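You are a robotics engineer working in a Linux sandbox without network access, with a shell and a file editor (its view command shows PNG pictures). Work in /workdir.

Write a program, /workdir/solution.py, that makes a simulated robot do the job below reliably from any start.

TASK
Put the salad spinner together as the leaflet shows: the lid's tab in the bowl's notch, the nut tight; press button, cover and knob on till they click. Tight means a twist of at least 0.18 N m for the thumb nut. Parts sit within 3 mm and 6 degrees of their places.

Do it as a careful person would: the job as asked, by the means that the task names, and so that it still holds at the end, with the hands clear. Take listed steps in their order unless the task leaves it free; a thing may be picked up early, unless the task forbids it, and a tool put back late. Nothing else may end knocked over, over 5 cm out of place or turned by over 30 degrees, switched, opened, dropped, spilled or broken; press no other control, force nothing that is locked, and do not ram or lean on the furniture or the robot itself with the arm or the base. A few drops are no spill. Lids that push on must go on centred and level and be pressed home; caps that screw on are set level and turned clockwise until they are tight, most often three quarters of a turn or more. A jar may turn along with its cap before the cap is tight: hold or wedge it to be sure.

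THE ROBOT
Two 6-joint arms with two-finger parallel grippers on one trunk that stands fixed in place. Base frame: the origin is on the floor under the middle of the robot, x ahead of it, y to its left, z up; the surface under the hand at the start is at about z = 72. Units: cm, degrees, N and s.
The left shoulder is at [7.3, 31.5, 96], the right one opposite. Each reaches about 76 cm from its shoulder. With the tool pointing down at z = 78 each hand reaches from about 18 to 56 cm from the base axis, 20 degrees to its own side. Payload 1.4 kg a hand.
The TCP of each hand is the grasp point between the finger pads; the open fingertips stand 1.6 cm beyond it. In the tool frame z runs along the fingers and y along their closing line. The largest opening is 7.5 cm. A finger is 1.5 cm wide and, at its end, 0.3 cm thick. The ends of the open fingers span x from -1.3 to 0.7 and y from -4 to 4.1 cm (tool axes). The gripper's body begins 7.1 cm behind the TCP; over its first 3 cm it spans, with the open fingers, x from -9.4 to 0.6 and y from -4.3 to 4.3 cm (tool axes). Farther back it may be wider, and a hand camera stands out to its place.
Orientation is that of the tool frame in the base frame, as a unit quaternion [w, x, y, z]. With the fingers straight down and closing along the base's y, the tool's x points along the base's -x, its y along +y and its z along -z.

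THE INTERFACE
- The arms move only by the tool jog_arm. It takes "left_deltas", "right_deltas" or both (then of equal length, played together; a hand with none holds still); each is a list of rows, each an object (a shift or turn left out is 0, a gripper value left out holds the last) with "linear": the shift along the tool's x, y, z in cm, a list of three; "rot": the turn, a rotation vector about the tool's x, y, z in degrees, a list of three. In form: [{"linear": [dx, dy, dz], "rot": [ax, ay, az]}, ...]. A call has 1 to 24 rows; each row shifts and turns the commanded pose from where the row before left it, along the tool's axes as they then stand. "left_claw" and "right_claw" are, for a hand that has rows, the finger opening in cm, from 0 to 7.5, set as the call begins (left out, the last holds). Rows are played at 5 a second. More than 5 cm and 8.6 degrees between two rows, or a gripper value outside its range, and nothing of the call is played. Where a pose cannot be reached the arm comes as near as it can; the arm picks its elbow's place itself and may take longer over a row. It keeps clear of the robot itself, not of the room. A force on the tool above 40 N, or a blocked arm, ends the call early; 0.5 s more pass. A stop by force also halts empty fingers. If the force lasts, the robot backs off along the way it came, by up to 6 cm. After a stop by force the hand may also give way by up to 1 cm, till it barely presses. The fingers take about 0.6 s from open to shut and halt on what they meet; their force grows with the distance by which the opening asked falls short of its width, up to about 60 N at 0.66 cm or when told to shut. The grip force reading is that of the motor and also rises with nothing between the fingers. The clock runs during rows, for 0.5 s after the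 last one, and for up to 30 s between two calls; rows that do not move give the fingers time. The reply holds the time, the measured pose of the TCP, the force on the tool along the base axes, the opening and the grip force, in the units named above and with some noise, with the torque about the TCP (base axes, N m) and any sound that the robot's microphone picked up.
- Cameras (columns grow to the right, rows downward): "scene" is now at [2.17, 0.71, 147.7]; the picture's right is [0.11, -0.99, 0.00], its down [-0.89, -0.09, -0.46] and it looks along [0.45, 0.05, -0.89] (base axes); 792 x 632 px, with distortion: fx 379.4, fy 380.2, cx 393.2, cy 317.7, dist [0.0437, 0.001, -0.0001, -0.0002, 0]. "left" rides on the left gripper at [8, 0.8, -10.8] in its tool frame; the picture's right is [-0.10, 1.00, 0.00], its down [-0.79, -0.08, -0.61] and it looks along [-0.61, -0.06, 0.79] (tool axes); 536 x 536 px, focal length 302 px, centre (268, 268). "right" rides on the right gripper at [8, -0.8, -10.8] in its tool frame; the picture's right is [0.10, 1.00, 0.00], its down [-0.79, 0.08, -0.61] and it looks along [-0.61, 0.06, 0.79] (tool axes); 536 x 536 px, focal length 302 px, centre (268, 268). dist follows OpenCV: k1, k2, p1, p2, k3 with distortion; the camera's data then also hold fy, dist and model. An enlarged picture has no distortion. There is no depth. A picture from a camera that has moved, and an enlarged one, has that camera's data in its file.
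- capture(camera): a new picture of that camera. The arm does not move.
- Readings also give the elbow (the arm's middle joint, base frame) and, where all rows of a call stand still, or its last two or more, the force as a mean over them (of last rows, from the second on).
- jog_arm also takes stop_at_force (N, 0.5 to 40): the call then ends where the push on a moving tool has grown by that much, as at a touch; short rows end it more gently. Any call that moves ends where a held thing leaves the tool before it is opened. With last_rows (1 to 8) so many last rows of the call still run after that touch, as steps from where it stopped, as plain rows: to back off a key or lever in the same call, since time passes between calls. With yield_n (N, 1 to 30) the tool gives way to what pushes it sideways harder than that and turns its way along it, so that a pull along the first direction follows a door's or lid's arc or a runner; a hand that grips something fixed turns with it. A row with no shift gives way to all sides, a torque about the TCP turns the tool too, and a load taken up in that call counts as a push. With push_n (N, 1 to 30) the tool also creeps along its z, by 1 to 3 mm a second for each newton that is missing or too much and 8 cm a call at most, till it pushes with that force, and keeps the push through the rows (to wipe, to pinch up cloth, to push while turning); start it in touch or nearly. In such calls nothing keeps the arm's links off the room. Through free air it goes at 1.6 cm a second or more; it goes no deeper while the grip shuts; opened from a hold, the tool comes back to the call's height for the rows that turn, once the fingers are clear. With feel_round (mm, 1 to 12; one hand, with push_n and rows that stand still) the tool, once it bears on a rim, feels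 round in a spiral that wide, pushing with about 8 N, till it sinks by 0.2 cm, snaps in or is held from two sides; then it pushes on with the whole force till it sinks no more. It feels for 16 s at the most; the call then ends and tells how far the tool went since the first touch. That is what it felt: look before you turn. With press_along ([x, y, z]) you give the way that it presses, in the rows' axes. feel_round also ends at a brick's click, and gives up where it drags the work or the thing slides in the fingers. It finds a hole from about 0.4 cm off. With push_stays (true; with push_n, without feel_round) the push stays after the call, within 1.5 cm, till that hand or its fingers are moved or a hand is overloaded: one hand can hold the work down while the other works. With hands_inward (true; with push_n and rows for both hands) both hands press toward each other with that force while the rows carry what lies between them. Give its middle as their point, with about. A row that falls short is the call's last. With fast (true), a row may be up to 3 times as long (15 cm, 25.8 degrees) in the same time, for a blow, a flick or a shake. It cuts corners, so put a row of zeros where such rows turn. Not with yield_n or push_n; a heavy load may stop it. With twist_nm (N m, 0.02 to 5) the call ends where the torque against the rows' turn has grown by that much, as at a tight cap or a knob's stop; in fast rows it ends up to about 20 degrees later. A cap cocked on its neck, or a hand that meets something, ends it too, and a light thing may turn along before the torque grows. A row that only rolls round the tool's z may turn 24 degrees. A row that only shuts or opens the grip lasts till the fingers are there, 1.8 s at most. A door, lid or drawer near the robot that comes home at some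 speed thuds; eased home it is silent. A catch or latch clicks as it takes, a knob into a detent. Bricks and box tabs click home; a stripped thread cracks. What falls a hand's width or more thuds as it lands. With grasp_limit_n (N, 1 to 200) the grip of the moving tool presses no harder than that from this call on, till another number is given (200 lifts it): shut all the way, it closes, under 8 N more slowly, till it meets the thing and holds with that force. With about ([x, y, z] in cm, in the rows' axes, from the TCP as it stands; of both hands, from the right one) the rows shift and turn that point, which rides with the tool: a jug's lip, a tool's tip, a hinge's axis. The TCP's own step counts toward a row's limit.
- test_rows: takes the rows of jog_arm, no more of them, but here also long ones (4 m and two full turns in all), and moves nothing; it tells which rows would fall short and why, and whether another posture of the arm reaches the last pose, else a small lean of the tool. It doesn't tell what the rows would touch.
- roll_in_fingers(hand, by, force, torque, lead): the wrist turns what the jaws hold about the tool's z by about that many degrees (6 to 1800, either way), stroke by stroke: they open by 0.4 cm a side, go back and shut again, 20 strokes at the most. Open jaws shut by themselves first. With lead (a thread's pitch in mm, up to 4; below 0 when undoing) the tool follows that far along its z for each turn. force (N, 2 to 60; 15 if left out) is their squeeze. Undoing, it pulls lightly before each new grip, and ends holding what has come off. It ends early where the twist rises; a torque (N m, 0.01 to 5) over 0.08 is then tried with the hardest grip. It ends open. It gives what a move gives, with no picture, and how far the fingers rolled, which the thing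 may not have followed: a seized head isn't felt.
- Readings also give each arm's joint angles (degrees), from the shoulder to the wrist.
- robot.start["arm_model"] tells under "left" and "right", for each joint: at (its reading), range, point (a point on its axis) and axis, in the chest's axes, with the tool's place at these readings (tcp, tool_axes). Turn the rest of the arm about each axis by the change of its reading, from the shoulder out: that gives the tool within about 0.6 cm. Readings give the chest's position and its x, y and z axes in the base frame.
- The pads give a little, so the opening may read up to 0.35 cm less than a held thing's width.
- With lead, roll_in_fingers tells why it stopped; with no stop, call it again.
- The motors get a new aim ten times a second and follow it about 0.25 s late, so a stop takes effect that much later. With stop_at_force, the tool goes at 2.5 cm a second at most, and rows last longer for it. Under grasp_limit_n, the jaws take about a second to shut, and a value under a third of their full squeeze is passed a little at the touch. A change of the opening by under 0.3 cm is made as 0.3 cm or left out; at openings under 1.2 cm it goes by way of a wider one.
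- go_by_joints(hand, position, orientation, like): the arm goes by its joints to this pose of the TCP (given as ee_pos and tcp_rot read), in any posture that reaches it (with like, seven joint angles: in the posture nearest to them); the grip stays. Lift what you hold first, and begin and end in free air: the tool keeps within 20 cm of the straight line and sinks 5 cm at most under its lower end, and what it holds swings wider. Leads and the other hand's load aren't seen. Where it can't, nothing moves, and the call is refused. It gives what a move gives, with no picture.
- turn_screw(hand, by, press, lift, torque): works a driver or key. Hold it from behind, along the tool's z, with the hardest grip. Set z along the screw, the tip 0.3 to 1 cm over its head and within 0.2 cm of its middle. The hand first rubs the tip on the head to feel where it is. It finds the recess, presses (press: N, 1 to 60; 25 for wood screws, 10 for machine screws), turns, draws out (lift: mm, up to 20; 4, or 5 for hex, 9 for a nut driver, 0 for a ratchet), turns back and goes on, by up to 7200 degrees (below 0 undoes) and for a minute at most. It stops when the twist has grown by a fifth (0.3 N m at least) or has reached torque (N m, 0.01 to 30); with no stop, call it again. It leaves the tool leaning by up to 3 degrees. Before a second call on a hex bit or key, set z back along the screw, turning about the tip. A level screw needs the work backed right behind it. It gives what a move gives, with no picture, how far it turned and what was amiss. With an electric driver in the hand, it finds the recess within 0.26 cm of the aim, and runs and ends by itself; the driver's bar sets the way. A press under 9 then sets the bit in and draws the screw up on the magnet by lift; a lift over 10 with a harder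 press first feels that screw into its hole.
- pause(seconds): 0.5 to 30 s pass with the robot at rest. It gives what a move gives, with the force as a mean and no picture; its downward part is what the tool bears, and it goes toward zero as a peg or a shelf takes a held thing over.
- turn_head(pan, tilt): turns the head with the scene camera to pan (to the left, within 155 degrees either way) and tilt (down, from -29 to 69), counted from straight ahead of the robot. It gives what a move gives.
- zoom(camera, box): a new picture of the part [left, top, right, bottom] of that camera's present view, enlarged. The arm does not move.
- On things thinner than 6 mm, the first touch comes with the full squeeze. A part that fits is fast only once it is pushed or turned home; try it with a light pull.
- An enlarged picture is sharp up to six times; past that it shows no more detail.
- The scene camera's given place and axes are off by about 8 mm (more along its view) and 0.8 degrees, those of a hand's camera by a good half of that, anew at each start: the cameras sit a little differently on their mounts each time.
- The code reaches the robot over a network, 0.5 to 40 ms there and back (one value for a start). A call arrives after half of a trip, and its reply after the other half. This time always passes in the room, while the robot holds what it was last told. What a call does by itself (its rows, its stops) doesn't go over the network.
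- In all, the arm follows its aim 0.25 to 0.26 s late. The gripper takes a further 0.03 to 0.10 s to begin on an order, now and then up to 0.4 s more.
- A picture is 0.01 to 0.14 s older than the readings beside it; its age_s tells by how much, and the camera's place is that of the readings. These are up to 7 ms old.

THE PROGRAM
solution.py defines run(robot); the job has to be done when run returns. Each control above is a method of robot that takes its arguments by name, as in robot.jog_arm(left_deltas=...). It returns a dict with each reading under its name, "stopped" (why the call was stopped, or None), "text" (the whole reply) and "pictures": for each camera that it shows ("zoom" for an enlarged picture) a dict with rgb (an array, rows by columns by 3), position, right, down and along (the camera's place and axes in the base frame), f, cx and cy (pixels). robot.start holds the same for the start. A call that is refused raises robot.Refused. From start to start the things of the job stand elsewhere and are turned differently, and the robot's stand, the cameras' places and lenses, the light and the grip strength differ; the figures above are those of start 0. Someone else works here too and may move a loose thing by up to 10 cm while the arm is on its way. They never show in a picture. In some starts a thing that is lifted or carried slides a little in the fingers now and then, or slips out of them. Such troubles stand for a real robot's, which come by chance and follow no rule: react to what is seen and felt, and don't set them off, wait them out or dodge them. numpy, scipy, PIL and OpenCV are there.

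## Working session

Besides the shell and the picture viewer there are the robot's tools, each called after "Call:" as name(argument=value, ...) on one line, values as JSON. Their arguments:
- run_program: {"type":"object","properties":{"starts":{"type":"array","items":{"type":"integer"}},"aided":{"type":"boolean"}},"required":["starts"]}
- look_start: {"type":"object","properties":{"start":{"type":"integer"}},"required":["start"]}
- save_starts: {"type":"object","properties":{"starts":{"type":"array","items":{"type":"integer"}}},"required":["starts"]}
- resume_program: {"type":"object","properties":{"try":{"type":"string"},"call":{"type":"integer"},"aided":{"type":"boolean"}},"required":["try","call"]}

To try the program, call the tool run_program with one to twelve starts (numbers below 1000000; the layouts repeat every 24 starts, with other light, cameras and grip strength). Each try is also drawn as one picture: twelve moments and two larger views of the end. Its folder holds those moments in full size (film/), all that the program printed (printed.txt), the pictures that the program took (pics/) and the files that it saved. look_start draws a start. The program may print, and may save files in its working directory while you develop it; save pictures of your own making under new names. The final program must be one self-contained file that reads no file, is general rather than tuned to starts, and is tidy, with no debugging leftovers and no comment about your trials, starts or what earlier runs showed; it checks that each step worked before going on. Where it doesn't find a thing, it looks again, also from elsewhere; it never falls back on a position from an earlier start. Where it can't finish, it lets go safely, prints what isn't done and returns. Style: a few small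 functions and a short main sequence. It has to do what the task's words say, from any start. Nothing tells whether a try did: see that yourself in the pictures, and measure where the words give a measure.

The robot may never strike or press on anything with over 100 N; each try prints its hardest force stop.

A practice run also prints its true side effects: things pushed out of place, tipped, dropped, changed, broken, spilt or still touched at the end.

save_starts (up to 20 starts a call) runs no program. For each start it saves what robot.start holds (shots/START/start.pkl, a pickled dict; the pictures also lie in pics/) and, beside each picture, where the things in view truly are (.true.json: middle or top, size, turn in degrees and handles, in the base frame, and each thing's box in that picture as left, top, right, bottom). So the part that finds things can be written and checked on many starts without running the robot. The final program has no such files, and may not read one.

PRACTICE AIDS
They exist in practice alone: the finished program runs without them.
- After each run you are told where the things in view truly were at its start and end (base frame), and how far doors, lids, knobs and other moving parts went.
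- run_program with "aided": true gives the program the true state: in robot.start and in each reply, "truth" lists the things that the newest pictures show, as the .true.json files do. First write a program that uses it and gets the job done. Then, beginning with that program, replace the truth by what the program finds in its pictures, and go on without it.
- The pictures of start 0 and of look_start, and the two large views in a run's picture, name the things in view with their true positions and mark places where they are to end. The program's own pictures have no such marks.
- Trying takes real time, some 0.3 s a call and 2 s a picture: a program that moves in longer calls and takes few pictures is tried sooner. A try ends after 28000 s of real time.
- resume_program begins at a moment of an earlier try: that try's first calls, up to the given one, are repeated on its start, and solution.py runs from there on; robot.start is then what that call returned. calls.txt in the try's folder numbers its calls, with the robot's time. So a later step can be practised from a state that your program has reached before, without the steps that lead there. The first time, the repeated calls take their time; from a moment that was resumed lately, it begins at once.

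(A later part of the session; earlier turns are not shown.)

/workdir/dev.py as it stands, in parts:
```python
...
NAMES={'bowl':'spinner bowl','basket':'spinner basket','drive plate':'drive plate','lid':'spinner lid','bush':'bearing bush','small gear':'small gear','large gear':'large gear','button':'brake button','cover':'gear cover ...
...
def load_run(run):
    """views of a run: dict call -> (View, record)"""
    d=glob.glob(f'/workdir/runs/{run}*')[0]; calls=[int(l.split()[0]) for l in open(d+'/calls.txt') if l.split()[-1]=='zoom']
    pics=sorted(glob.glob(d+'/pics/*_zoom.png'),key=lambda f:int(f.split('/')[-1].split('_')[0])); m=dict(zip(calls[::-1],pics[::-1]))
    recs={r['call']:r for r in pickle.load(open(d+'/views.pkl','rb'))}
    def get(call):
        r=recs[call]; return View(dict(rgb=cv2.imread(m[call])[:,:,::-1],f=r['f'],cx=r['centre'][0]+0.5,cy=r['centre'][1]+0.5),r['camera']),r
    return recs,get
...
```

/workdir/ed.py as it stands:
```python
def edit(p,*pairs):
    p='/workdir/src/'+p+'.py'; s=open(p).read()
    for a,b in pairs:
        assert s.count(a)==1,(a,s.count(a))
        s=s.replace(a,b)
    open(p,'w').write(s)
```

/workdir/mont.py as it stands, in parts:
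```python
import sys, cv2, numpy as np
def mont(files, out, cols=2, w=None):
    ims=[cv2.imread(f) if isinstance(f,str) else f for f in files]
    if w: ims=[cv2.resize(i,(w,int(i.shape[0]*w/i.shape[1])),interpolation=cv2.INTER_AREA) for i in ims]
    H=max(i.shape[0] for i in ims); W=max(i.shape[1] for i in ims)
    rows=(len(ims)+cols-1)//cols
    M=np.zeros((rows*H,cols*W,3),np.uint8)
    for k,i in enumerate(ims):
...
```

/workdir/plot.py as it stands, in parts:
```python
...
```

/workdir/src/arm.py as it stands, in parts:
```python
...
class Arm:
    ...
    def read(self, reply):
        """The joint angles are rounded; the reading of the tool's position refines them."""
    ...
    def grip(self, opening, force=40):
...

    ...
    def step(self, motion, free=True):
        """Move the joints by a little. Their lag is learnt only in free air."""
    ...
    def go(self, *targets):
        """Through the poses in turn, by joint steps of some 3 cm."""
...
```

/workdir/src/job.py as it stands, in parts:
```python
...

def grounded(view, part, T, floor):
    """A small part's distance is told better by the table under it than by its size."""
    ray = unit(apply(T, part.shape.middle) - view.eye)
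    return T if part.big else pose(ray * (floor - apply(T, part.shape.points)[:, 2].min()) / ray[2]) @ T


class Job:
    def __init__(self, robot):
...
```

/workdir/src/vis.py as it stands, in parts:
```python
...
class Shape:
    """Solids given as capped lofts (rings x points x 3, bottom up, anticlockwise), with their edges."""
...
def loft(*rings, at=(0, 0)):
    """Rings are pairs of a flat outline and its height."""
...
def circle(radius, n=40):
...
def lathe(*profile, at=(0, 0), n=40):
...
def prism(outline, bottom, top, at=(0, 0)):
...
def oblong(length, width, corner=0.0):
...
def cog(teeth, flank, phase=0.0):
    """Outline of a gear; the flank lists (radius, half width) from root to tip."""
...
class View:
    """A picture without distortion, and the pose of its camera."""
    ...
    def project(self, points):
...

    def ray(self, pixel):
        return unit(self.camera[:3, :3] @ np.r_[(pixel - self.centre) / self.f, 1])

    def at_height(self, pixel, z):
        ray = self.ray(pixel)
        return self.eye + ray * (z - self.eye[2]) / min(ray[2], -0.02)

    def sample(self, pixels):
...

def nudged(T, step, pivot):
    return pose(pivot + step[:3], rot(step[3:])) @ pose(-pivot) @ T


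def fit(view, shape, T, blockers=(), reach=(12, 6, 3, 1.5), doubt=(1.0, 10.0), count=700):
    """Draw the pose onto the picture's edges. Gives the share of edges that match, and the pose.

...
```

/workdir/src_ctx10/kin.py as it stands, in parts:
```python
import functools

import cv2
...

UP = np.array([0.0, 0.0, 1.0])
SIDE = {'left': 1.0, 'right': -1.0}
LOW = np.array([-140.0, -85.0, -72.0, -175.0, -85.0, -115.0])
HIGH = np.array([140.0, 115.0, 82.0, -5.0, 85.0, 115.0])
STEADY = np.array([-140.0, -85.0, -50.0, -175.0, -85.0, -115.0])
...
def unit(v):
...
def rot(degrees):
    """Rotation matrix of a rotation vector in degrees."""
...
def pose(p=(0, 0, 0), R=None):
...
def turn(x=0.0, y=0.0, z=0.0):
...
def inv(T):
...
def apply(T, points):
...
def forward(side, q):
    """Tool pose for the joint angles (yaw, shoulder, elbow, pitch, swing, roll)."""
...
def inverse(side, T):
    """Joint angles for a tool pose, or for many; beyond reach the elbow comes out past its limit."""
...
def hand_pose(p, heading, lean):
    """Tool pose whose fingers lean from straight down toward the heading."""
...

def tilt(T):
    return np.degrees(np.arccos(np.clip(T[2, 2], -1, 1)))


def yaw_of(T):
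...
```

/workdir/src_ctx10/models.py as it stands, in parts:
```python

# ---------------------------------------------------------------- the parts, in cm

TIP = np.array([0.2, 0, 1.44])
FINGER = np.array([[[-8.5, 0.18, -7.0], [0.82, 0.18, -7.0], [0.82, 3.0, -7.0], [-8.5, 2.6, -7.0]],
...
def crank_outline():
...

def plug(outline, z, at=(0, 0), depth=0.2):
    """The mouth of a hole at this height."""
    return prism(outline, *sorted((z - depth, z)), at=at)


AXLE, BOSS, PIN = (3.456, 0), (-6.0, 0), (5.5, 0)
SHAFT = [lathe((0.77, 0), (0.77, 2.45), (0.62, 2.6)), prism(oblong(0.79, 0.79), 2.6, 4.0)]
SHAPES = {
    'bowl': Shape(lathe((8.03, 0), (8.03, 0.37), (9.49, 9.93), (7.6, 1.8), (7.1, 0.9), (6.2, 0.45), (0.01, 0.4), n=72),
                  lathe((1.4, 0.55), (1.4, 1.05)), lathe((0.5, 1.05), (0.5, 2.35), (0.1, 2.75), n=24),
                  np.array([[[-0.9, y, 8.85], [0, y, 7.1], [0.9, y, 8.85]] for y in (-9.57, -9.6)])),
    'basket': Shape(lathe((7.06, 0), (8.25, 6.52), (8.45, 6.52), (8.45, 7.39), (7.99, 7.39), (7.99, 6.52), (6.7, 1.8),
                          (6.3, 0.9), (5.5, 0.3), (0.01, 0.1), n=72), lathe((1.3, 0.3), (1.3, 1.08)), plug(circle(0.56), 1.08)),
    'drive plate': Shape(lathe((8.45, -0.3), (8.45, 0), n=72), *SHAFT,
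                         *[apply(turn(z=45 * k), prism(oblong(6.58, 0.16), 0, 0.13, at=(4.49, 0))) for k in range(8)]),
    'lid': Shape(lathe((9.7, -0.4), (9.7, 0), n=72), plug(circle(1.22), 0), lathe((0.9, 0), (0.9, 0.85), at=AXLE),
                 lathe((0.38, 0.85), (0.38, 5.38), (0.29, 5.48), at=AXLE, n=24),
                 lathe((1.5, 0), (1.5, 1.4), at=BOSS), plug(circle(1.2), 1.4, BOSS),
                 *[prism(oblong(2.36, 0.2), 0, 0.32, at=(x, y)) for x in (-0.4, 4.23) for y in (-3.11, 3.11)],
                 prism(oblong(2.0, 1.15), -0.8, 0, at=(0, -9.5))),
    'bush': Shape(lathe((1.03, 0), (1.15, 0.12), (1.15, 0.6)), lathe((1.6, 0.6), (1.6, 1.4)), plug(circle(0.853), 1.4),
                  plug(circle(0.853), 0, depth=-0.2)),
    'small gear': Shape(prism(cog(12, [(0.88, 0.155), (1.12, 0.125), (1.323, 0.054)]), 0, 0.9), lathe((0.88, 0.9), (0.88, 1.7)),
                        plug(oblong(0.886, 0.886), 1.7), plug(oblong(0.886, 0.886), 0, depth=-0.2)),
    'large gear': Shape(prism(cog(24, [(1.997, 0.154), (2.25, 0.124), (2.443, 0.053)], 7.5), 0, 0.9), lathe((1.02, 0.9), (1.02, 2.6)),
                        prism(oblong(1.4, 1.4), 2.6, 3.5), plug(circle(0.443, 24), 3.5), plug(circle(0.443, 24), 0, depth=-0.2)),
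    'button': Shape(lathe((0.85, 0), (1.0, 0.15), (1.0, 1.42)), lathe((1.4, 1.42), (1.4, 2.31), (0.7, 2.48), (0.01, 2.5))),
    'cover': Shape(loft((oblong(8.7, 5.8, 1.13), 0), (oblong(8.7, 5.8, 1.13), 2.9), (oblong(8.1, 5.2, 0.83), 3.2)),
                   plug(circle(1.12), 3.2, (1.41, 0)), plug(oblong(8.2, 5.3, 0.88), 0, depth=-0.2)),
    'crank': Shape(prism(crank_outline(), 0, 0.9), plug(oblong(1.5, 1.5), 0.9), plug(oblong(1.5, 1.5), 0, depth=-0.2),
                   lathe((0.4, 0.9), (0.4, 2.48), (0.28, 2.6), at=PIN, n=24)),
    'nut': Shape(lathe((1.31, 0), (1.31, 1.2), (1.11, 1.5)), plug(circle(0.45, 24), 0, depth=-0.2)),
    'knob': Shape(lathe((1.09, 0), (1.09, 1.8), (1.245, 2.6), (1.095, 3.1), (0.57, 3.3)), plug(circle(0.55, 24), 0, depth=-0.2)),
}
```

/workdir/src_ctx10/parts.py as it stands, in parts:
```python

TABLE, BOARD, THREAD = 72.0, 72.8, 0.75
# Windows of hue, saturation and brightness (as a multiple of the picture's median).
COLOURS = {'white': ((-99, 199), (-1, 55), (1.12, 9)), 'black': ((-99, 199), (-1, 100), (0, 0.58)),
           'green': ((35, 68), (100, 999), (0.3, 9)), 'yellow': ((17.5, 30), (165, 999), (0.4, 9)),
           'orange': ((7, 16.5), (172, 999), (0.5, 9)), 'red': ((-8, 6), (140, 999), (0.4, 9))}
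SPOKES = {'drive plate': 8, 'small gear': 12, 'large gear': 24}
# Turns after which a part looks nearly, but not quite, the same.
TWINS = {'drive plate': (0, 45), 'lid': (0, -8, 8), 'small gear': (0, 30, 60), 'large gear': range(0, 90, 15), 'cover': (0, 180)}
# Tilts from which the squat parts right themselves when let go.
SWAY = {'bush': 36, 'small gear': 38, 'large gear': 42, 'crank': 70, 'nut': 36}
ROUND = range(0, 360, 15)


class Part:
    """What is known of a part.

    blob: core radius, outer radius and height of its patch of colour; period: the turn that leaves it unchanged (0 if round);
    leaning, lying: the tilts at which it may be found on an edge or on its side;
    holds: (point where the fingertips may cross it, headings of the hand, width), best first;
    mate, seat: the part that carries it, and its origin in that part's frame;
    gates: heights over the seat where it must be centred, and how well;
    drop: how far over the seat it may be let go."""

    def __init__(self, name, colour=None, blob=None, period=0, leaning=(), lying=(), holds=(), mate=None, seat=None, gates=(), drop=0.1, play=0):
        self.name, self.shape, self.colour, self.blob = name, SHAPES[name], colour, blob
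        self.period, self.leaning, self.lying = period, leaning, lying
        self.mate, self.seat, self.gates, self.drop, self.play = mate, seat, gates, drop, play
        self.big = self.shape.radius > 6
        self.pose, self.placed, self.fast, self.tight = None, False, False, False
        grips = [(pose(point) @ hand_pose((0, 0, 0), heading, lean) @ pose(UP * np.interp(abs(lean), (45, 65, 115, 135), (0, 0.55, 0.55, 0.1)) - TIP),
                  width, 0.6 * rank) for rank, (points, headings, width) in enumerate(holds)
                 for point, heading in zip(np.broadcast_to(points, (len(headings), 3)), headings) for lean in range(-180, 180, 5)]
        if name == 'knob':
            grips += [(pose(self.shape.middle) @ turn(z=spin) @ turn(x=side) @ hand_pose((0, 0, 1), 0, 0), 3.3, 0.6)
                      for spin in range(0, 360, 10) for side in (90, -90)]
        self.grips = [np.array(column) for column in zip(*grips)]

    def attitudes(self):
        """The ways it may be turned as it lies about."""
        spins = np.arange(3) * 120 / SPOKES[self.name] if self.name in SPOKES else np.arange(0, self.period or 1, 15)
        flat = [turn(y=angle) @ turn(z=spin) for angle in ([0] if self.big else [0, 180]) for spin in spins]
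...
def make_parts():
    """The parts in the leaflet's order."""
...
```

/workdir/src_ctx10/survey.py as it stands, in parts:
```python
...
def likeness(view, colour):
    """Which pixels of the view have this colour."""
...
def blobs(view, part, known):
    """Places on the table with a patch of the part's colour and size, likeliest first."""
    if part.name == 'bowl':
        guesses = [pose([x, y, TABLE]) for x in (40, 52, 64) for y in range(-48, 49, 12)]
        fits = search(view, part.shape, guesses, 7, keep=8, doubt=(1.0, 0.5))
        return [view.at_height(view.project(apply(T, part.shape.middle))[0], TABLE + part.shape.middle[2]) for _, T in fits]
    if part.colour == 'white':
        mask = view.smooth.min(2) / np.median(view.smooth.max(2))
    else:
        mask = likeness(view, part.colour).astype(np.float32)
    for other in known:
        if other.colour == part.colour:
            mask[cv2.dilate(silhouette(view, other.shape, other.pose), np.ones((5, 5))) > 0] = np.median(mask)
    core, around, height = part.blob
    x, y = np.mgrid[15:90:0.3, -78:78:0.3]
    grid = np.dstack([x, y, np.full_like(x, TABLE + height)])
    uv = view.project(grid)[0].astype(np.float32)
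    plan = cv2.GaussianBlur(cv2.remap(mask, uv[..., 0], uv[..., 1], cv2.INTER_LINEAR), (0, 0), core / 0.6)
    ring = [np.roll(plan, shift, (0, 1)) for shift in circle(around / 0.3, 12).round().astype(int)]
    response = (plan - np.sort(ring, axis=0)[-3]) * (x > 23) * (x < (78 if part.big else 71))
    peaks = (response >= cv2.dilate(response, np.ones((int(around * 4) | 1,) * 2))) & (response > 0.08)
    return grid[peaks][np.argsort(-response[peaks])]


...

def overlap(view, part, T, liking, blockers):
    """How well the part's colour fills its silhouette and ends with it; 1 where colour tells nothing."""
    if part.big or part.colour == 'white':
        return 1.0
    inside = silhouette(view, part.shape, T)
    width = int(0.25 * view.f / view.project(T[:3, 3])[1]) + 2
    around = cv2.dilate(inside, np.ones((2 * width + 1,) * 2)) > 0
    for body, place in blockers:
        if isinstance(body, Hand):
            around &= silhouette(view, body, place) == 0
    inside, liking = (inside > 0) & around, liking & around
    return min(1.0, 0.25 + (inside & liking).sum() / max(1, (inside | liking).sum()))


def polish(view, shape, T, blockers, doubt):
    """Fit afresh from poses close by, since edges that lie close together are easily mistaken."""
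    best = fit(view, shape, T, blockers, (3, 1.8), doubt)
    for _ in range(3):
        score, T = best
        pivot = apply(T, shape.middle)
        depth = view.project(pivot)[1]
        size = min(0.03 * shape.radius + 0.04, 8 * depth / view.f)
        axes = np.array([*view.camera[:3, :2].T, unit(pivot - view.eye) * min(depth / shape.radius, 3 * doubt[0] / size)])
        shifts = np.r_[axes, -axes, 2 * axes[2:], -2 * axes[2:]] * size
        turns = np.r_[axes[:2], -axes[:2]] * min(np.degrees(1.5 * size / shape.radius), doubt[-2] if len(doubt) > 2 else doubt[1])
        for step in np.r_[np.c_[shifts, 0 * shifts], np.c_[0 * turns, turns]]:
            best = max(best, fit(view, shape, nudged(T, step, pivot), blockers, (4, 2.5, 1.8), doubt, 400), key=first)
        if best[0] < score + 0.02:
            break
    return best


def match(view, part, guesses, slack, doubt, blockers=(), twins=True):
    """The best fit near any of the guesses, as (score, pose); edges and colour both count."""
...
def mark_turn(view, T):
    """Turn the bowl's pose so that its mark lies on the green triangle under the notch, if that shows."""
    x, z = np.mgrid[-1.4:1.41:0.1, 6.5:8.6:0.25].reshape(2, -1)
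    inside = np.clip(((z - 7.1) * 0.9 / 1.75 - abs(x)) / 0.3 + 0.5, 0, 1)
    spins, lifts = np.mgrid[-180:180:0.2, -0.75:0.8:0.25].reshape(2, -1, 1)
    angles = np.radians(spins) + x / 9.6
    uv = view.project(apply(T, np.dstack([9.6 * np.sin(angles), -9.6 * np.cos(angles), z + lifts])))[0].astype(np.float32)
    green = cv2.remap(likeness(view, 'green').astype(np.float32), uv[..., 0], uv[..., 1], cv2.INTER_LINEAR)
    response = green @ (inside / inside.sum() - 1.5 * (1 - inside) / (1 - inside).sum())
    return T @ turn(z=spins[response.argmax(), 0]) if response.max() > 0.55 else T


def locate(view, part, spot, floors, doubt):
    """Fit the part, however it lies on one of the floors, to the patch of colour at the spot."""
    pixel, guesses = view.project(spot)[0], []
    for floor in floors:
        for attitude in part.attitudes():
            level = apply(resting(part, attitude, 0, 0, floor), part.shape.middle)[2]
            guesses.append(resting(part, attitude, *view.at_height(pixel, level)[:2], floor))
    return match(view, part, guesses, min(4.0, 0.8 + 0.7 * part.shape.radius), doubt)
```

```bash
cd /workdir && cp -r src src_ctx11; head -c 900 shots/900/pics/000_scene.true.json; cat > an53.py <<'E'
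from dev import *
import collections
R=collections.defaultdict(list)
for d in sorted(glob.glob('shots/*'),key=lambda d:int(d.split('/')[1])):
    k=int(d.split('/')[1]); im=cv2.imread(d+'/pics/000_scene.png')[:,:,::-1]
    pic=pickle.load(open(d+'/start.pkl','rb'))['pictures']['scene']; v=View(pic)
    tr=json.load(open(d+'/pics/000_scene.true.json')); tr=tr if isinstance(tr,list) else tr.get('things',tr)
    hsv=cv2.cvtColor(v.smooth/255,cv2.COLOR_RGB2HSV)*[0.5,255,1]; hsv[...,0]=(hsv[...,0]+20)%180-20
    for t in tr:
        for n,c in (('large gear','orange'),('small gear','yellow'),('button','red'),('knob','green'),('cover','green'),('bush','black'),('nut','black')):
            if t['name']==NAMES[n] and 'box' in t:
                l,tp,r,b=[int(x) for x in t['box']]; m=likeness(v,c)[tp:b+1,l:r+1]; h=hsv[tp:b+1,l:r+1].reshape(-1,3)
                top=h[np.argsort(-h[:,1])[:max(3,len(h)//4)]]
                R[n].append((m.mean(),k,*np.median(top,axis=0)))
    x,y=np.mgrid[25:70:1.,-60:60:1.]; uv=v.project(np.dstack([x,y,72+0*x]))[0].reshape(-1,2).astype(int); uv=uv[(uv>0).all(1)&(uv<v.size).all(1)]
    h=hsv[uv[:,1],uv[:,0]]; w=h[(h[:,0]>5)&(h[:,0]<28)&(h[:,1]>40)]
    R['wood'].append((-np.percentile(w[:,1],90) if len(w) else 0,k,*(np.median(w,axis=0) if len(w) else (0,0,0))))
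for n,v in R.items():
    v=np.array(sorted(v)); print(n,len(v),'median',np.median(v,axis=0),'hue range',v[:,2].min(),v[:,2].max(),'sat range',v[:,3].min(),v[:,3].max()); print(v[:7])
E
python an53.py
```

```text
{"time_s": 0.0, "things": [{"name": "spinner basket", "centre": [57.0, -13.0, 76.5], "size": [16.9, 16.9, 7.4], "yaw": -90.0, "tilt": 0, "foot_top_z": [72.8, 80.2], "box": [426, 305, 462, 337]}, {"name": "drive plate", "centre": [60.1, -34.6, 75.2], "size": [16.9, 16.9, 4.9], "yaw": -13.0, "tilt": 0, "foot_top_z": [72.8, 77.7]}, {"name": "spinner lid", "centre": [58.5, 32.8, 76.0], "size": [19.4, 19.8, 6.5], "yaw": -86.0, "tilt": 0, "foot_top_z": [72.8, 79.3], "box": [260, 290, 317, 344]}, {"name": "bearing bush", "centre": [38.4, 27.6, 72.8], "size": [3.2, 3.2, 1.4], "yaw": -114.0, "tilt": 5, "foot_top_z": [71.9, 73.7], "box": [282, 370, 296, 382]}, {"name": "small gear", "centre": [41.7, 54.3, 73.2], "size": [2.6, 2.6, 1.7], "yaw": 0.0, "tilt": 112, "foot_top_z": [71.3, 75.0], "box": [186, 360, 200, 370]}, {"name": "large gear", "centre": [49.3, 47.9, 74.6], "size": [4.9, 4.9, 3.5], "ybush 90 median [  0.62 913.5   18.07  54.82   0.32] hue range 4.9796342849731445 113.30140686035156 sat range 5.1466537825763226 118.62592577934265
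[[  0.09 943.    21.08  61.73   0.55]
 [  0.1  923.    16.9   93.95   0.63]
 [  0.2  905.    34.4   19.55   0.22]
 [  0.22 922.    18.54  65.31   0.67]
 [  0.3  935.    17.4   72.02   0.62]
 [  0.31 950.    12.28  27.66   0.21]
 [  0.32 908.    16.49  91.15   0.58]]
small gear 84 median [  0.36 912.5   22.52 197.76   0.64] hue range 19.029420852661133 25.441712379455566 sat range 152.34134942293167 216.61271184682846
[[  0.06 927.    25.44 152.34   0.4 ]
 [  0.14  14.    23.86 168.56   0.45]
 [  0.14 950.    23.39 168.33   0.65]
 [  0.17 922.    25.15 171.14   0.76]
 [  0.17 934.    24.84 171.8    0.91]
 [  0.18 935.    24.27 171.63   0.71]
 [  0.19 943.    23.95 175.23   0.57]]
large gear 92 median [  0.54 913.5   12.08 221.27   0.75] hue range 10.872388362884521 13.928817749023438 sat range 171.45476460456848 236.26800075173378
[[  0.12   7.    11.37 171.45   0.45]
 [  0.15 908.    10.87 175.51   0.79]
 [  0.25 957.    12.08 200.94   0.76]
 [  0.27 927.    13.04 200.57   0.6 ]
 [  0.29 930.    12.6  205.42   0.86]
 [  0.33 956.    11.69 186.91   0.85]
 [  0.34   4.    11.49 208.36   0.67]]
button 89 median [  0.55 914.     1.46 193.67   0.77] hue range 0.4300057888031006 3.1544344425201416 sat range 169.3158745765686 209.87532377243042
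[[  0.28 910.     0.93 169.32   0.58]
 [  0.4  935.     1.1  177.83   0.91]
 [  0.47 944.     0.55 184.98   0.77]
 [  0.47 940.     1.28 189.09   0.7 ]
 [  0.47 959.     0.76 180.92   0.84]
 [  0.47 912.     2.22 205.73   0.57]
 [  0.47 937.     1.59 180.24   0.93]]
cover 92 median [  0.6  913.5   50.16 155.93   0.67] hue range 46.03508377075195 56.61818885803223 sat range 123.13181519508362 181.12969905138016
[[  0.51  30.    47.24 153.85   0.74]
 [  0.51 923.    49.39 162.35   0.86]
 [  0.52 942.    50.51 146.74   0.75]
 [  0.52 925.    50.04 139.55   0.75]
 [  0.52 938.    49.55 159.72   0.49]
 [  0.52 958.    52.5  162.4    0.59]
 [  0.52  13.    46.04 154.33   0.84]]
nut 92 median [  0.47 913.5   17.52  72.54   0.37] hue range 8.589049339294434 121.93716430664062 sat range 7.375652175396681 124.73600171506405
[[  0.13 932.    18.33  87.41   0.61]
 [  0.14 934.    18.19  85.34   0.71]
 [  0.18 950.    15.26  29.64   0.23]
 [  0.19 943.    20.34  80.62   0.39]
 [  0.2   19.    16.06  92.13   0.64]
 [  0.2  922.    19.05  56.13   0.55]
 [  0.21 907.    14.95 124.74   0.3 ]]
knob 70 median [  0.51 918.5   50.37 155.8    0.62] hue range 44.44649887084961 59.005615234375 sat range 80.55964440107346 170.5564320087433
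[[  0.   921.    44.45  80.56   0.33]
 [  0.03 941.    48.62  94.93   0.44]
 [  0.22 927.    59.01 111.67   0.58]
 [  0.24 938.    49.11 114.36   0.5 ]
 [  0.32  27.    49.48 128.57   0.53]
 [  0.37 922.    52.05 151.24   0.77]
 [  0.39 944.    52.86 134.65   0.64]]
wood 92 median [-103.58  913.5    17.85   91.4     0.71] hue range 15.026461601257324 23.01995277404785 sat range 51.235694512724876 110.00729285180569
[[-128.96  907.     15.81  106.7     0.38]
 [-124.46  949.     16.73  110.01    0.67]
 [-118.03   10.     15.45  104.9     0.86]
 [-117.23   30.     16.26  107.27    0.67]
 [-116.57  955.     16.05  105.7     0.68]
 [-116.33  926.     17.67  103.32    0.71]
 [-116.1    25.     17.35  107.06    0.48]]
```

```bash
cd /workdir && python - <<'E'
from ed import edit
edit('survey',("""        hsv[..., 1] *= np.minimum(2 * hsv[..., 2], 1)
""","""        hsv[..., 1] *= np.minimum(2 * hsv[..., 2], 1)
    if colour in ('yellow', 'orange'):
        # Only their strength tells these from wood, so a pale picture is strengthened.
        hsv[..., 1] *= 100 / np.clip(np.percentile(hsv[..., 1], 80), 80, 100)
"""))
E
python an53.py | grep -A7 "gear"; time python an47.py; cat > an54.py <<'E'
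from dev import *
parts=make_parts()
for run,calls,n in (('054_start68',(21,30),'large gear'),('054_start43',(29,38,42),'small gear'),('052_start42',(372,379),'small gear'),('051_start38',(297,303,307),'small gear')):
    recs,get=load_run(run)
    for c in calls:
        v,r=get(c); T=r['items'][0][1]
        print(run,c,r['name'],'->',match(v,parts[n],[T],1,(0.5,8))[0],overlap(v,parts[n],T,likeness(v,parts[n].colour),()))
E
python an54.py
```

```text
small gear 84 median [  0.47 912.5   22.52 197.76   0.64] hue range 19.029420852661133 25.441712379455566 sat range 152.34134942293167 216.61271184682846
[[  0.14 950.    23.39 168.33   0.65]
 [  0.28 927.    25.44 152.34   0.4 ]
 [  0.29  10.    21.29 189.7    0.74]
 [  0.3   13.    21.36 192.4    0.71]
 [  0.31 922.    25.15 171.14   0.76]
 [  0.33  11.    21.87 200.52   0.6 ]
 [  0.34 934.    24.84 171.8    0.91]]
large gear 92 median [  0.6  913.5   12.08 221.27   0.75] hue range 10.872388362884521 13.928817749023438 sat range 171.45476460456848 236.26800075173378
[[  0.26   7.    11.37 171.45   0.45]
 [  0.29 957.    12.08 200.94   0.76]
 [  0.36 927.    13.04 200.57   0.6 ]
 [  0.39 930.    12.6  205.42   0.86]
 [  0.44  31.    11.76 216.63   0.69]
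 [  0.45   4.    11.49 208.36   0.67]
 [  0.49 900.    12.3  209.68   0.68]]
0  | bowl s0.77 i7 et0/0 ey1
2  | bowl s0.74 i2 et0/0 ey3
8  | crank s0.89 i2 et1/0 ey-1
9  | bowl s0.76 i3 et0/0 ey1
11  | bowl s0.78 i4 et0/0 ey-1
12  | bowl s0.80 i2 et0/0 ey0 | small gear s0.79 i0 et1/112 ey-29
19  | bowl s0.76 i2 et0/0 ey-0 | nut s0.87 i2 et-0/29 ey0
20  | bowl s0.76 i2 et0/0 ey0 | nut s0.93 i3 et-0/28 ey0
22  | bowl s0.81 i2 et0/0 ey0
23  | bowl s0.73 i2 et0/0 ey-1 | small gear s0.70 i0 et0/0 ey-1
{'basket': 0.87, 'drive plate': 0.76, 'lid': 0.78, 'bowl': 0.73, 'cover': 0.84, 'crank': 0.79, 'large gear': 0.76, 'small gear': 0.7, 'button': 0.74, 'knob': 0.82, 'bush': 0.8, 'xbush': -0.57, 'nut': 0.86, 'xnut': -0.52}
054_start68 21 find large gear: 0.66 -> 0.8163040873709726 1.0
054_start68 30 find large gear: 0.63 -> 0.6981853604036939 0.8822399121603074
054_start43 29 find small gear: 0.62 -> 0.7778600698726279 1.0
054_start43 38 find small gear: 0.67 -> 0.6681322232379179 0.6149322879543835
054_start43 42 find small gear: 0.71 -> 0.8561833097197937 1.0
052_start42 372 find small gear: 0.62 -> 0.6287206638166212 0.46454628362973094
052_start42 379 find small gear: 0.66 -> 0.6658546068687765 0.7545142164128824
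051_start38 297 find small gear: 0.63 -> 0.8057825910307733 1.0
051_start38 303 find small gear: 0.55 -> 0.6228503681822366 0.7710164733692841
051_start38 307 find small gear: 0.65 -> 0.8046384662365318 1.0
real	3m31.550s
user	6m32.254s
sys	0m8.666s
```

```bash
cd /workdir && python - <<'E'
from dev import *
for x,y,h,l in ((42,22,-20,0),(30,36,10,-20),(30,10,-30,-20),(42,40,30,0),(34,36,10,0),(34,12,-30,0),(36,48,30,0),(45,12,-25,20),(48,40,15,20),(36,30,0,0),(30,30,0,0),(30,8,-40,0),(30,50,40,0)):
    T=hand_pose((x,y,98),h,l); q=inverse('left',T)
    cam=T@pose([8,.8,-10.8]); d=T[:3,:3]@[-.61,-.06,.79]; hit=cam[:3,3]+d*(73-cam[2,3])/d[2]
    print((x,y,h,l),q,np.all((q>LOW)&(q<HIGH)),'cam',cam[:3,3],'looks at',hit)
print(forward('left',np.array([50,0,0,-10,0,0]))[:3,3])
E
```

```text
(42, 22, -20, 0) [-13.32  32.84 -27.85  -4.98  -0.    -6.68] False cam [ 34.76  25.49 108.8 ] looks at [59.8  13.48 73.  ]
(30, 36, 10, -20) [12.89 21.99 -5.05  3.03  0.99 -2.72] False cam [ 26.1   36.12 110.88] looks at [38.4  35.87 73.  ]
(30, 10, -30, -20) [-37.46  38.27 -29.87  11.44  -2.55   7.02] False cam [ 27.09  12.6  110.88] looks at [36.35  4.5  73.  ]
(42, 40, 30, 0) [ 17.04  33.98 -29.66  -4.32  -0.    12.96] False cam [ 34.67  36.69 108.8 ] looks at [59.97 48.16 73.  ]
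(34, 36, 10, 0) [ 11.82  12.71   0.42 -13.13  -0.    -1.82] True cam [ 25.98  35.4  108.8 ] looks at [53.68 37.52 73.  ]
(34, 12, -30, 0) [-32.42  23.49 -13.87  -9.63  -0.     2.42] True cam [ 27.47  16.69 108.8 ] looks at [50.05  0.52 73.  ]
(36, 48, 30, 0) [ 30.86  27.78 -20.1   -7.68  -0.    -0.86] True cam [ 28.67  44.69 108.8 ] looks at [53.97 56.16 73.  ]
(45, 12, -25, 20) [-24.77  26.46 -18.28 -28.18  -0.08  -0.22] True cam [ 35.18  17.46 105.41] looks at [80.06 -7.49 73.  ]
(48, 40, 15, 20) [ 13.33  27.03 -19.12 -27.9    0.57   1.57] True cam [ 36.96  37.87 105.41] looks at [87.38 47.61 73.  ]
(36, 30, 0, 0) [  0.    15.79  -3.45 -12.34  -0.     0.  ] True cam [ 28.   30.8 108.8] looks at [55.64 28.08 73.  ]
(30, 30, 0, 0) [  0.     2.56  11.98 -14.54  -0.     0.  ] True cam [ 22.   30.8 108.8] looks at [49.64 28.08 73.  ]
(30, 8, -40, 0) [-42.21  21.73 -11.39 -10.34  -0.     2.21] True cam [ 24.39  13.76 108.8 ] looks at [43.81 -6.1  73.  ]
(30, 50, 40, 0) [ 39.83  18.64  -7.18 -11.46  -0.     0.17] True cam [ 23.36  45.47 108.8 ] looks at [46.28 61.16 73.  ]
[ 22.93  50.18 103.97]
```

```bash
cd /workdir && for f in kin vis models parts survey arm plan; do grep -v "^\s*dbg" src/$f.py | awk -v f=$f 'length>120{n++} END{print f, n+0}'; done; python -m pyflakes --version; python -m pycodestyle --version; python --version; awk 'length>120{print FILENAME": "$0}' src/vis.py src/models.py
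```

```text
kin 0
vis 0
models 6
parts 11
survey 4
arm 10
plan 8
Python 3.13.15
src/models.py:                           (6.3, 0.9), (5.5, 0.3), (0.01, 0.1), n=72), lathe((1.3, 0.3), (1.3, 1.08)), plug(circle(0.56), 1.08)),
src/models.py:     'small gear': Shape(prism(cog(12, [(0.88, 0.155), (1.12, 0.125), (1.323, 0.054)]), 0, 0.9), lathe((0.88, 0.9), (0.88, 1.7)),
src/models.py:     'large gear': Shape(prism(cog(24, [(1.997, 0.154), (2.25, 0.124), (2.443, 0.053)], 7.5), 0, 0.9), lathe((1.02, 0.9), (1.02, 2.6)),
src/models.py:                         prism(oblong(1.4, 1.4), 2.6, 3.5), plug(circle(0.443, 24), 3.5), plug(circle(0.443, 24), 0, depth=-0.2)),
src/models.py:     'button': Shape(lathe((0.85, 0), (1.0, 0.15), (1.0, 1.42)), lathe((1.4, 1.42), (1.4, 2.31), (0.7, 2.48), (0.01, 2.5))),
src/models.py:     'knob': Shape(lathe((1.09, 0), (1.09, 1.8), (1.245, 2.6), (1.095, 3.1), (0.57, 3.3)), plug(circle(0.55, 24), 0, depth=-0.2)),
python3.13: No module named pyflakes
python3.13: No module named pycodestyle
```

```bash
cd /workdir && python - <<'E'
from ed import edit
edit('kin',("import functools\n",'''"""Puts the salad spinner together in the leaflet's order.

Each part is found by fitting a model of its edges to the pictures. It is taken, measured in the fingers, steered onto
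its seat by camera and then checked; a step that goes wrong is tried again. Units are cm, degrees, N and N m.
"""
import functools
'''),
("UP = np.array([0.0, 0.0, 1.0])\n","# ---------------------------------------------------------------- poses and joints\n\nUP = np.array([0.0, 0.0, 1.0])\n"),
("LOW = np.array","# The joints' limits; below STEADY the elbow is too straight to settle well.\nLOW = np.array"),
("def tilt(T):",'''def nudged(T, step, pivot):
    """The pose after a shift, and a turn about the pivot."""
    return pose(pivot + step[:3], rot(step[3:])) @ pose(-pivot) @ T


def tilt(T):'''))
edit('vis',('''def nudged(T, step, pivot):
    return pose(pivot + step[:3], rot(step[3:])) @ pose(-pivot) @ T


''',''))
s=open('src/models.py').read()
s=s[:s.index("SHAPES = {")]+'''SHAPES = {
    'bowl': Shape(
        lathe((8.03, 0), (8.03, 0.37), (9.49, 9.93), (7.6, 1.8), (7.1, 0.9), (6.2, 0.45), (0.01, 0.4), n=72),
        lathe((1.4, 0.55), (1.4, 1.05)), lathe((0.5, 1.05), (0.5, 2.35), (0.1, 2.75), n=24),
        np.array([[[-0.9, y, 8.85], [0, y, 7.1], [0.9, y, 8.85]] for y in (-9.57, -9.6)])),
    'basket': Shape(
        lathe((7.06, 0), (8.25, 6.52), (8.45, 6.52), (8.45, 7.39), (7.99, 7.39), (7.99, 6.52), (6.7, 1.8), (6.3, 0.9),
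              (5.5, 0.3), (0.01, 0.1), n=72),
        lathe((1.3, 0.3), (1.3, 1.08)), mouth(circle(0.56), 1.08)),
    'drive plate': Shape(
        lathe((8.45, -0.3), (8.45, 0), n=72), *SHAFT,
        *[apply(turn(z=45 * k), prism(oblong(6.58, 0.16), 0, 0.13, at=(4.49, 0))) for k in range(8)]),
    'lid': Shape(
        lathe((9.7, -0.4), (9.7, 0), n=72), mouth(circle(1.22), 0), lathe((0.9, 0), (0.9, 0.85), at=AXLE),
        lathe((0.38, 0.85), (0.38, 5.38), (0.29, 5.48), at=AXLE, n=24),
        lathe((1.5, 0), (1.5, 1.4), at=BOSS), mouth(circle(1.2), 1.4, BOSS),
        *[prism(oblong(2.36, 0.2), 0, 0.32, at=(x, y)) for x in (-0.4, 4.23) for y in (-3.11, 3.11)],
        prism(oblong(2.0, 1.15), -0.8, 0, at=(0, -9.5))),
    'bush': Shape(
        lathe((1.03, 0), (1.15, 0.12), (1.15, 0.6)), lathe((1.6, 0.6), (1.6, 1.4)),
        mouth(circle(0.853), 1.4), mouth(circle(0.853), 0)),
    'small gear': Shape(
        prism(cog(12, [(0.88, 0.155), (1.12, 0.125), (1.323, 0.054)]), 0, 0.9), lathe((0.88, 0.9), (0.88, 1.7)),
        mouth(oblong(0.886, 0.886), 1.7), mouth(oblong(0.886, 0.886), 0)),
    'large gear': Shape(
        prism(cog(24, [(1.997, 0.154), (2.25, 0.124), (2.443, 0.053)], 7.5), 0, 0.9), lathe((1.02, 0.9), (1.02, 2.6)),
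        prism(oblong(1.4, 1.4), 2.6, 3.5), mouth(circle(0.443, 24), 3.5), mouth(circle(0.443, 24), 0)),
    'button': Shape(
        lathe((0.85, 0), (1.0, 0.15), (1.0, 1.42)), lathe((1.4, 1.42), (1.4, 2.31), (0.7, 2.48), (0.01, 2.5))),
    'cover': Shape(
        loft((oblong(8.7, 5.8, 1.13), 0), (oblong(8.7, 5.8, 1.13), 2.9), (oblong(8.1, 5.2, 0.83), 3.2)),
        mouth(circle(1.12), 3.2, (1.41, 0)), mouth(oblong(8.2, 5.3, 0.88), 0)),
    'crank': Shape(
        prism(crank_outline(), 0, 0.9), mouth(oblong(1.5, 1.5), 0.9), mouth(oblong(1.5, 1.5), 0),
        lathe((0.4, 0.9), (0.4, 2.48), (0.28, 2.6), at=PIN, n=24)),
    'nut': Shape(
        lathe((1.31, 0), (1.31, 1.2), (1.11, 1.5)), mouth(circle(0.45, 24), 0)),
    'knob': Shape(
        lathe((1.09, 0), (1.09, 1.8), (1.245, 2.6), (1.095, 3.1), (0.57, 3.3)), mouth(circle(0.55, 24), 0)),
}
'''
open('src/models.py','w').write(s)
edit('models',('''def plug(outline, z, at=(0, 0), depth=0.2):
    """The mouth of a hole at this height."""
    return prism(outline, *sorted((z - depth, z)), at=at)
''','''def mouth(outline, z, at=(0, 0)):
    """The mouth of a hole in a top face at this height, or at height 0 in the underside."""
    return prism(outline, *((z - 0.2, z) if z else (0, 0.2)), at=at)
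'''),("mouth(circle(1.22), 0), lathe((0.9, 0)","prism(circle(1.22), -0.2, 0), lathe((0.9, 0)"),
("# ---------------------------------------------------------------- the parts, in cm\n\n","# ---------------------------------------------------------------- models of the hand and the parts\n\n"))

open('src/parts.py','w').write('''

TABLE, BOARD, THREAD = 72.0, 72.8, 0.75
# Windows of hue, saturation and brightness (as a multiple of the picture's median).
COLOURS = {'white': ((-99, 199), (-1, 55), (1.12, 9)), 'black': ((-99, 199), (-1, 100), (0, 0.58)),
           'green': ((35, 68), (100, 999), (0.3, 9)), 'yellow': ((17.5, 30), (165, 999), (0.4, 9)),
           'orange': ((7, 16.5), (172, 999), (0.5, 9)), 'red': ((-8, 6), (140, 999), (0.4, 9))}
SPOKES = {'drive plate': 8, 'small gear': 12, 'large gear': 24}
# Turns after which a part looks nearly, but not quite, the same.
TWINS = {'drive plate': (0, 45), 'lid': (0, -8, 8), 'small gear': (0, 30, 60), 'large gear': range(0, 90, 15),
         'cover': (0, 180)}
# Tilts from which the squat parts right themselves when let go.
SWAY = {'bush': 36, 'small gear': 38, 'large gear': 42, 'crank': 70, 'nut': 36}
ROUND = range(0, 360, 15)


def grips_of(name, holds):
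    """The tool poses, in a part's frame, in which it can be held; their widths; and what each costs."""
    grips = []
    for rank, (points, headings, width) in enumerate(holds):
        for point, heading in zip(np.broadcast_to(points, (len(headings), 3)), headings):
            for lean in range(-180, 180, 5):
                depth = np.interp(abs(lean), (45, 65, 115, 135), (0, 0.55, 0.55, 0.1))
                grips.append((hand_pose(point, heading, lean) @ pose(depth * UP - TIP), width, 0.6 * rank))
    if name == 'knob':
        grips += [(pose(SHAPES[name].middle) @ turn(z=spin) @ turn(x=side) @ hand_pose(UP, 0, 0), 3.3, 0.6)
                  for spin in range(0, 360, 10) for side in (90, -90)]
    return [np.array(column) for column in zip(*grips)]


class Part:
    """What is known of a part.

    blob: core radius, outer radius and height of its patch of colour;
    period: the turn that leaves it unchanged (0 if it is round);
    leaning, lying: the tilts at which it may be found on an edge or on its side;
    holds: (point where the fingertips may cross it, headings of the hand, width), best first;
    mate, seat: the part that carries it, and its origin in that part's frame;
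    gates: heights over the seat where it must be centred, and how well;
    drop: how far over the seat it may be let go; play: how far it may be turned and still go on."""

    def __init__(self, name, colour=None, blob=None, period=0, leaning=(), lying=(), holds=(), mate=None, seat=None,
                 gates=(), drop=0.1, play=0):
        self.name, self.shape, self.colour, self.blob = name, SHAPES[name], colour, blob
        self.period, self.leaning, self.lying, self.grips = period, leaning, lying, grips_of(name, holds)
        self.mate, self.seat, self.gates, self.drop, self.play = mate, seat, gates, drop, play
        self.big = self.shape.radius > 6
        self.pose, self.placed, self.fast, self.tight = None, False, False, False

    def points(self):
        return apply(self.pose, self.shape.points)

    def attitudes(self):
        """The ways it may be turned as it lies about."""
        spins = np.arange(3) * 120 / SPOKES[self.name] if self.name in SPOKES else np.arange(0, self.period or 1, 15)
        flat = [turn(y=angle) @ turn(z=spin) for angle in ([0] if self.big else [0, 180]) for spin in spins]
        leaning = [turn(z=a) @ turn(y=angle) @ turn(z=spin - a) for angle in self.leaning
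                   for a in range(0, 360, 60 if angle < 25 else 30) for spin in spins]
        lying = [turn(z=a) @ turn(y=angle) @ turn(z=spin) for angle in self.lying
                 for a in range(0, 360, 30) for spin in (spins if self.period < 360 else (0, 90, 180, 270))]
        return flat + leaning + lying

    def odds(self, T):
        """Parts mostly stand upright."""
        if tilt(T) < 4 or self.name == 'knob':
            return 1.0
        return 0.85 if self.name == 'crank' and tilt(T) > 40 else 0.96

    def twin(self, T, like):
        """Of the poses that look the same as T, the one nearest to another."""
        spin = -yaw_of(inv(like) @ T)
        return T @ turn(z=self.period * round(spin / self.period) if self.period else spin)

    def shun(self, grip):
        """Make grips like this one, which went wrong, a worse choice."""
        grips, _, ranks = self.grips
        ranks += 0.7 * ((grips[:, :3, :3] * grip[:3, :3]).sum((1, 2)) > 2.85)


def make_parts():
    """The parts in the leaflet's order."""
    rim = [[apply(turn(z=a), (0, y, z)) for a in ROUND for y in (8.22, -8.22)] for z in (6.45, 6.7)]
    parts = [
        Part('bowl'),
        Part('basket', 'green', (7.0, 15.0, 4.0),
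             holds=[(points, np.repeat(ROUND, 2), 0.46) for points in rim],
             mate='bowl', seat=(0, 0, 0.9), gates=[(9.0, 0.5), (1.9, 0.15)], drop=1.3),
        Part('drive plate', 'white', (7.0, 13.0, 1.7), period=90,
             holds=[((0, 0, 1.0), ROUND, 1.54), ((0, 0, 1.7), ROUND, 1.54), ((0, 0, 2.9), ROUND, 0.8)],
             mate='bowl', seat=(0, 0, 8.72), gates=[(2.3, 0.25), (0.8, 0.12)], drop=0.2, play=1),
        Part('lid', 'white', (8.0, 14.0, 1.8), period=360,
             holds=[((*AXLE, 2.0), ROUND, 0.76), ((*AXLE, 3.2), ROUND, 0.76), ((*BOSS, 0.5), ROUND, 3.0)],
             mate='bowl', seat=(0, 0, 10.29), gates=[(3.0, 0.25), (0.7, 0.1)], drop=0.03, play=1),
        Part('bush', 'black', (1.7, 3.5, 1.2), leaning=(20, 40), lying=(90,),
             holds=[((0, 0, 0.7), ROUND, 3.2), ((0, 0, 0.95), ROUND, 3.2)],
             mate='lid', seat=(0, 0, -0.6), gates=[(3.05, 0.12), (1.65, 0.1)], drop=0.3),
        Part('small gear', 'yellow', (1.3, 3.0, 1.2), period=90, leaning=(20, 38), lying=(113, 90, 70),
             holds=[((0, 0, 0.42), ROUND, 2.6), ((0, 0, 0.6), ROUND, 2.6), ((0, 0, 1.15), ROUND, 1.76)],
             mate='drive plate', seat=(0, 0, 2.45), gates=[(1.55, 0.04)], drop=0.3, play=10),
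        Part('large gear', 'orange', (2.5, 5.0, 1.5), period=90, leaning=(17,), lying=(120,),
             holds=[((0, 0, 1.4), ROUND, 2.04), ((0, 0, 1.9), ROUND, 2.04), ((0, 0, 0.45), ROUND, 4.85)],
             mate='lid', seat=(*AXLE, 0.85), gates=[(4.63, 0.06), (1.1, 0.1)], drop=0.2, play=3),
        Part('button', 'red', (1.6, 3.5, 1.6), leaning=(30, 100), lying=(73,),
             holds=[((0, 0, 1.85), ROUND, 2.8)],
             mate='lid', seat=(*BOSS, 0.02), gates=[(1.38, 0.1)], drop=0.3),
        Part('cover', 'green', (4.0, 8.0, 2.5), period=360, leaning=(9,), lying=(90,),
             holds=[((0, 0, 1.5), (0, 180), 5.8), ((0, 0, 2.1), (0, 180), 5.8)],
             mate='lid', seat=(AXLE[0] - 1.41, 0, 0), gates=[(5.5, 0.4), (2.6, 0.2), (1.75, 0.1), (0.6, 0.06)],
             drop=0.05, play=0.3),
        Part('crank', 'white', (2.2, 6.0, 1.2), period=360, leaning=(18,), lying=(90, 163),
             holds=[((*PIN, 1.2), ROUND, 0.8), ((*PIN, 1.5), ROUND, 0.8), ((0.6, 0, 0.45), (0, 180), 2.8)],
             mate='large gear', seat=(0, 0, 2.6), gates=[(2.05, 0.15), (0.9, 0.04)], drop=0.05, play=6),
        Part('nut', 'black', (1.5, 3.5, 1.2), leaning=(18, 35), lying=(90,),
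             holds=[((0, 0, 0.45), ROUND, 2.6), ((0, 0, 0.7), ROUND, 2.6)],
             mate='lid', seat=(*AXLE, 4.37 + THREAD), gates=[(0.4, 0.06)], drop=0.05),
        Part('knob', 'green', (1.6, 3.8, 1.7), leaning=(60, 110), lying=(86,),
             holds=[((0, 0, 1.2), ROUND, 2.4), ((0, 0, 1.8), ROUND, 2.4)],
             mate='crank', seat=(*PIN, 0.9), gates=[(1.7, 0.08)], drop=0.6)]
    return {part.name: part for part in parts}
''')

edit('survey',
("""        return [view.at_height(view.project(apply(T, part.shape.middle))[0], TABLE + part.shape.middle[2]) for _, T in fits]
""","""        return [view.seen_at(apply(T, part.shape.middle), TABLE + part.shape.middle[2]) for _, T in fits]
"""),
("""        axes = np.array([*view.camera[:3, :2].T, unit(pivot - view.eye) * min(depth / shape.radius, 3 * doubt[0] / size)])
""","""        ray = unit(pivot - view.eye) * min(depth / shape.radius, 3 * doubt[0] / size)
        axes = np.array([*view.camera[:3, :2].T, ray])
"""),
("""min(np.degrees(1.5 * size / shape.radius), doubt[-2] if len(doubt) > 2 else doubt[1])""","""min(np.degrees(1.5 * size / shape.radius), doubt[len(doubt) // 2])"""),
("""    uv = view.project(apply(T, np.dstack([9.6 * np.sin(angles), -9.6 * np.cos(angles), z + lifts])))[0].astype(np.float32)
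""","""    points = apply(T, np.dstack([9.6 * np.sin(angles), -9.6 * np.cos(angles), z + lifts]))
    uv = view.project(points)[0].astype(np.float32)
"""),
("""    pixel, guesses = view.project(spot)[0], []
""","""    guesses = []
"""),("*view.at_height(pixel, level)[:2]","*view.seen_at(spot, level)[:2]"),
("""def overlap(view""",'''def grounded(view, part, T, floor):
    """A small part's distance is told better by the table under it than by its size."""
    ray = unit(apply(T, part.shape.middle) - view.eye)
    return T if part.big else pose(ray * (floor - apply(T, part.shape.points)[:, 2].min()) / ray[2]) @ T


def overlap(view'''))
edit('vis',('''    def ray(self, pixel):
        return unit(self.camera[:3, :3] @ np.r_[(pixel - self.centre) / self.f, 1])

    def at_height(self, pixel, z):
        ray = self.ray(pixel)
        return self.eye + ray * (z - self.eye[2]) / min(ray[2], -0.02)
''','''    def seen_at(self, point, z):
        """Where the line of sight to the point comes to this height."""
        ray = unit(point - self.eye)
        return self.eye + ray * (z - self.eye[2]) / min(ray[2], -0.02)
'''))
E
awk 'length>120 && !/dbg/{print FILENAME":"FNR": "$0}' src/models.py src/parts.py src/survey.py src/arm.py src/plan.py; grep -n "at_height\|\.ray(" src/*.py dev.py
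```

```text
src/arm.py:96:         """Correct the offsets from a thing of known pose as the hand camera shows it; its turn about the upright is left out."""
src/arm.py:141:                                             like=np.array([-s * q[0], q[1], 0, q[2] + 90, q[3] + 90, s * q[4] + 90, s * q[5]]).tolist())
src/arm.py:156:             rows += [{'linear': (rot(-spin * k / n) @ shift / n).tolist(), 'rot': (spin / n).tolist()} for k in range(n)]
src/arm.py:162:         orders = {self.side + '_deltas': [{'linear': [0, 0, 0]}] * (4 if opening else 7), self.side + '_claw': float(min(opening, 7.5))}
src/arm.py:171:         return self.learnt + [[0.3, 0.55 + 0.02 * shoulder, 0.85, 1.1, 0.9, 0.8], [-0.3, -0.95 - 0.027 * shoulder, -1.15, -1.15, -0.9, -0.8]]
src/arm.py:183:             learnt += np.where(stuck, way * np.clip(way * excess + 0.06, 0.06, 0.3), np.clip(0.5 * excess, -0.6, 0.6)) * (way * motion > 0.02)
src/arm.py:198:         """One step toward the target by the steadiest joints that will do, with the elbow kept bent. Gives whether any was worth while."""
src/arm.py:262:         """Follow the path, bearing down lightly: smoothly till the twist grows, then step by step. Gives whether it reached the torque.
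src/arm.py:279:         """The joint angles that take the leaning hand clockwise about its fingertips, in small even steps, on its own side."""
src/arm.py:280:         path = self.joints(np.array([hand_pose(centre, heading, 45) @ pose(-TIP) for heading in np.arange(90, -12, -0.5)]))
src/plan.py:22:     one = np.concatenate([rings[:, a] + (rings[:, b] - rings[:, a]) * s for a, b in ((0, 1), (3, 2)) for s in np.linspace(0, 1, 4)])
src/plan.py:48:     cost = (q[..., 4] / 45) ** 2 + (q[..., 5] / 65) ** 2 + (np.maximum(-30 - q[..., 2], 0) / 9) ** 2 + 9 * np.maximum(0.8 + slope, 0) ** 2
src/plan.py:73:         gaps = np.min([np.linalg.norm((places - apply(other.pose, other.shape.middle))[:, :2], axis=1) - other.shape.radius for other in others], axis=0)
src/plan.py:74:         costs = 30 * np.maximum(uneven - 0.1, 0) + np.linalg.norm(places[:, :2] - wish, axis=1) / 8 + np.maximum(reach + 5 - gaps, 0) / 2
src/plan.py:128:                 self.known[key] = 0 if self.part.name == 'basket' else self.squeeze(T, self.widths[k] + 0.7, self.around, TABLE)
src/plan.py:151:         hands = np.array([hand_pose(spot + 2 * UP, heading, lean) for spot in spots for heading in ROUND for lean in range(-50, 51, 10)])
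src/plan.py:156:         toppling = np.where(slack < np.where(rests, 21, SWAY.get(part.name, 21)), np.minimum((slack / 14) ** 2, 0.5 + slack / 12), np.inf)
src/plan.py:161:         headings = np.degrees(np.where(rests, np.arctan2(turns[..., 1, 2], turns[..., 0, 2]), np.arctan2(turns[..., 1, 0], turns[..., 0, 0])))
src/job.py:71:            if np.linalg.norm(view.at_height(view.project(spot)[0], height + 1)[:2] - self.lid.pose[:2, 3]) < 10:
src/job.py:160:            level = pose(view.at_height(view.project(T[:3, 3])[0], top.pose[2, 3])) @ turn(z=yaw_of(T))
```

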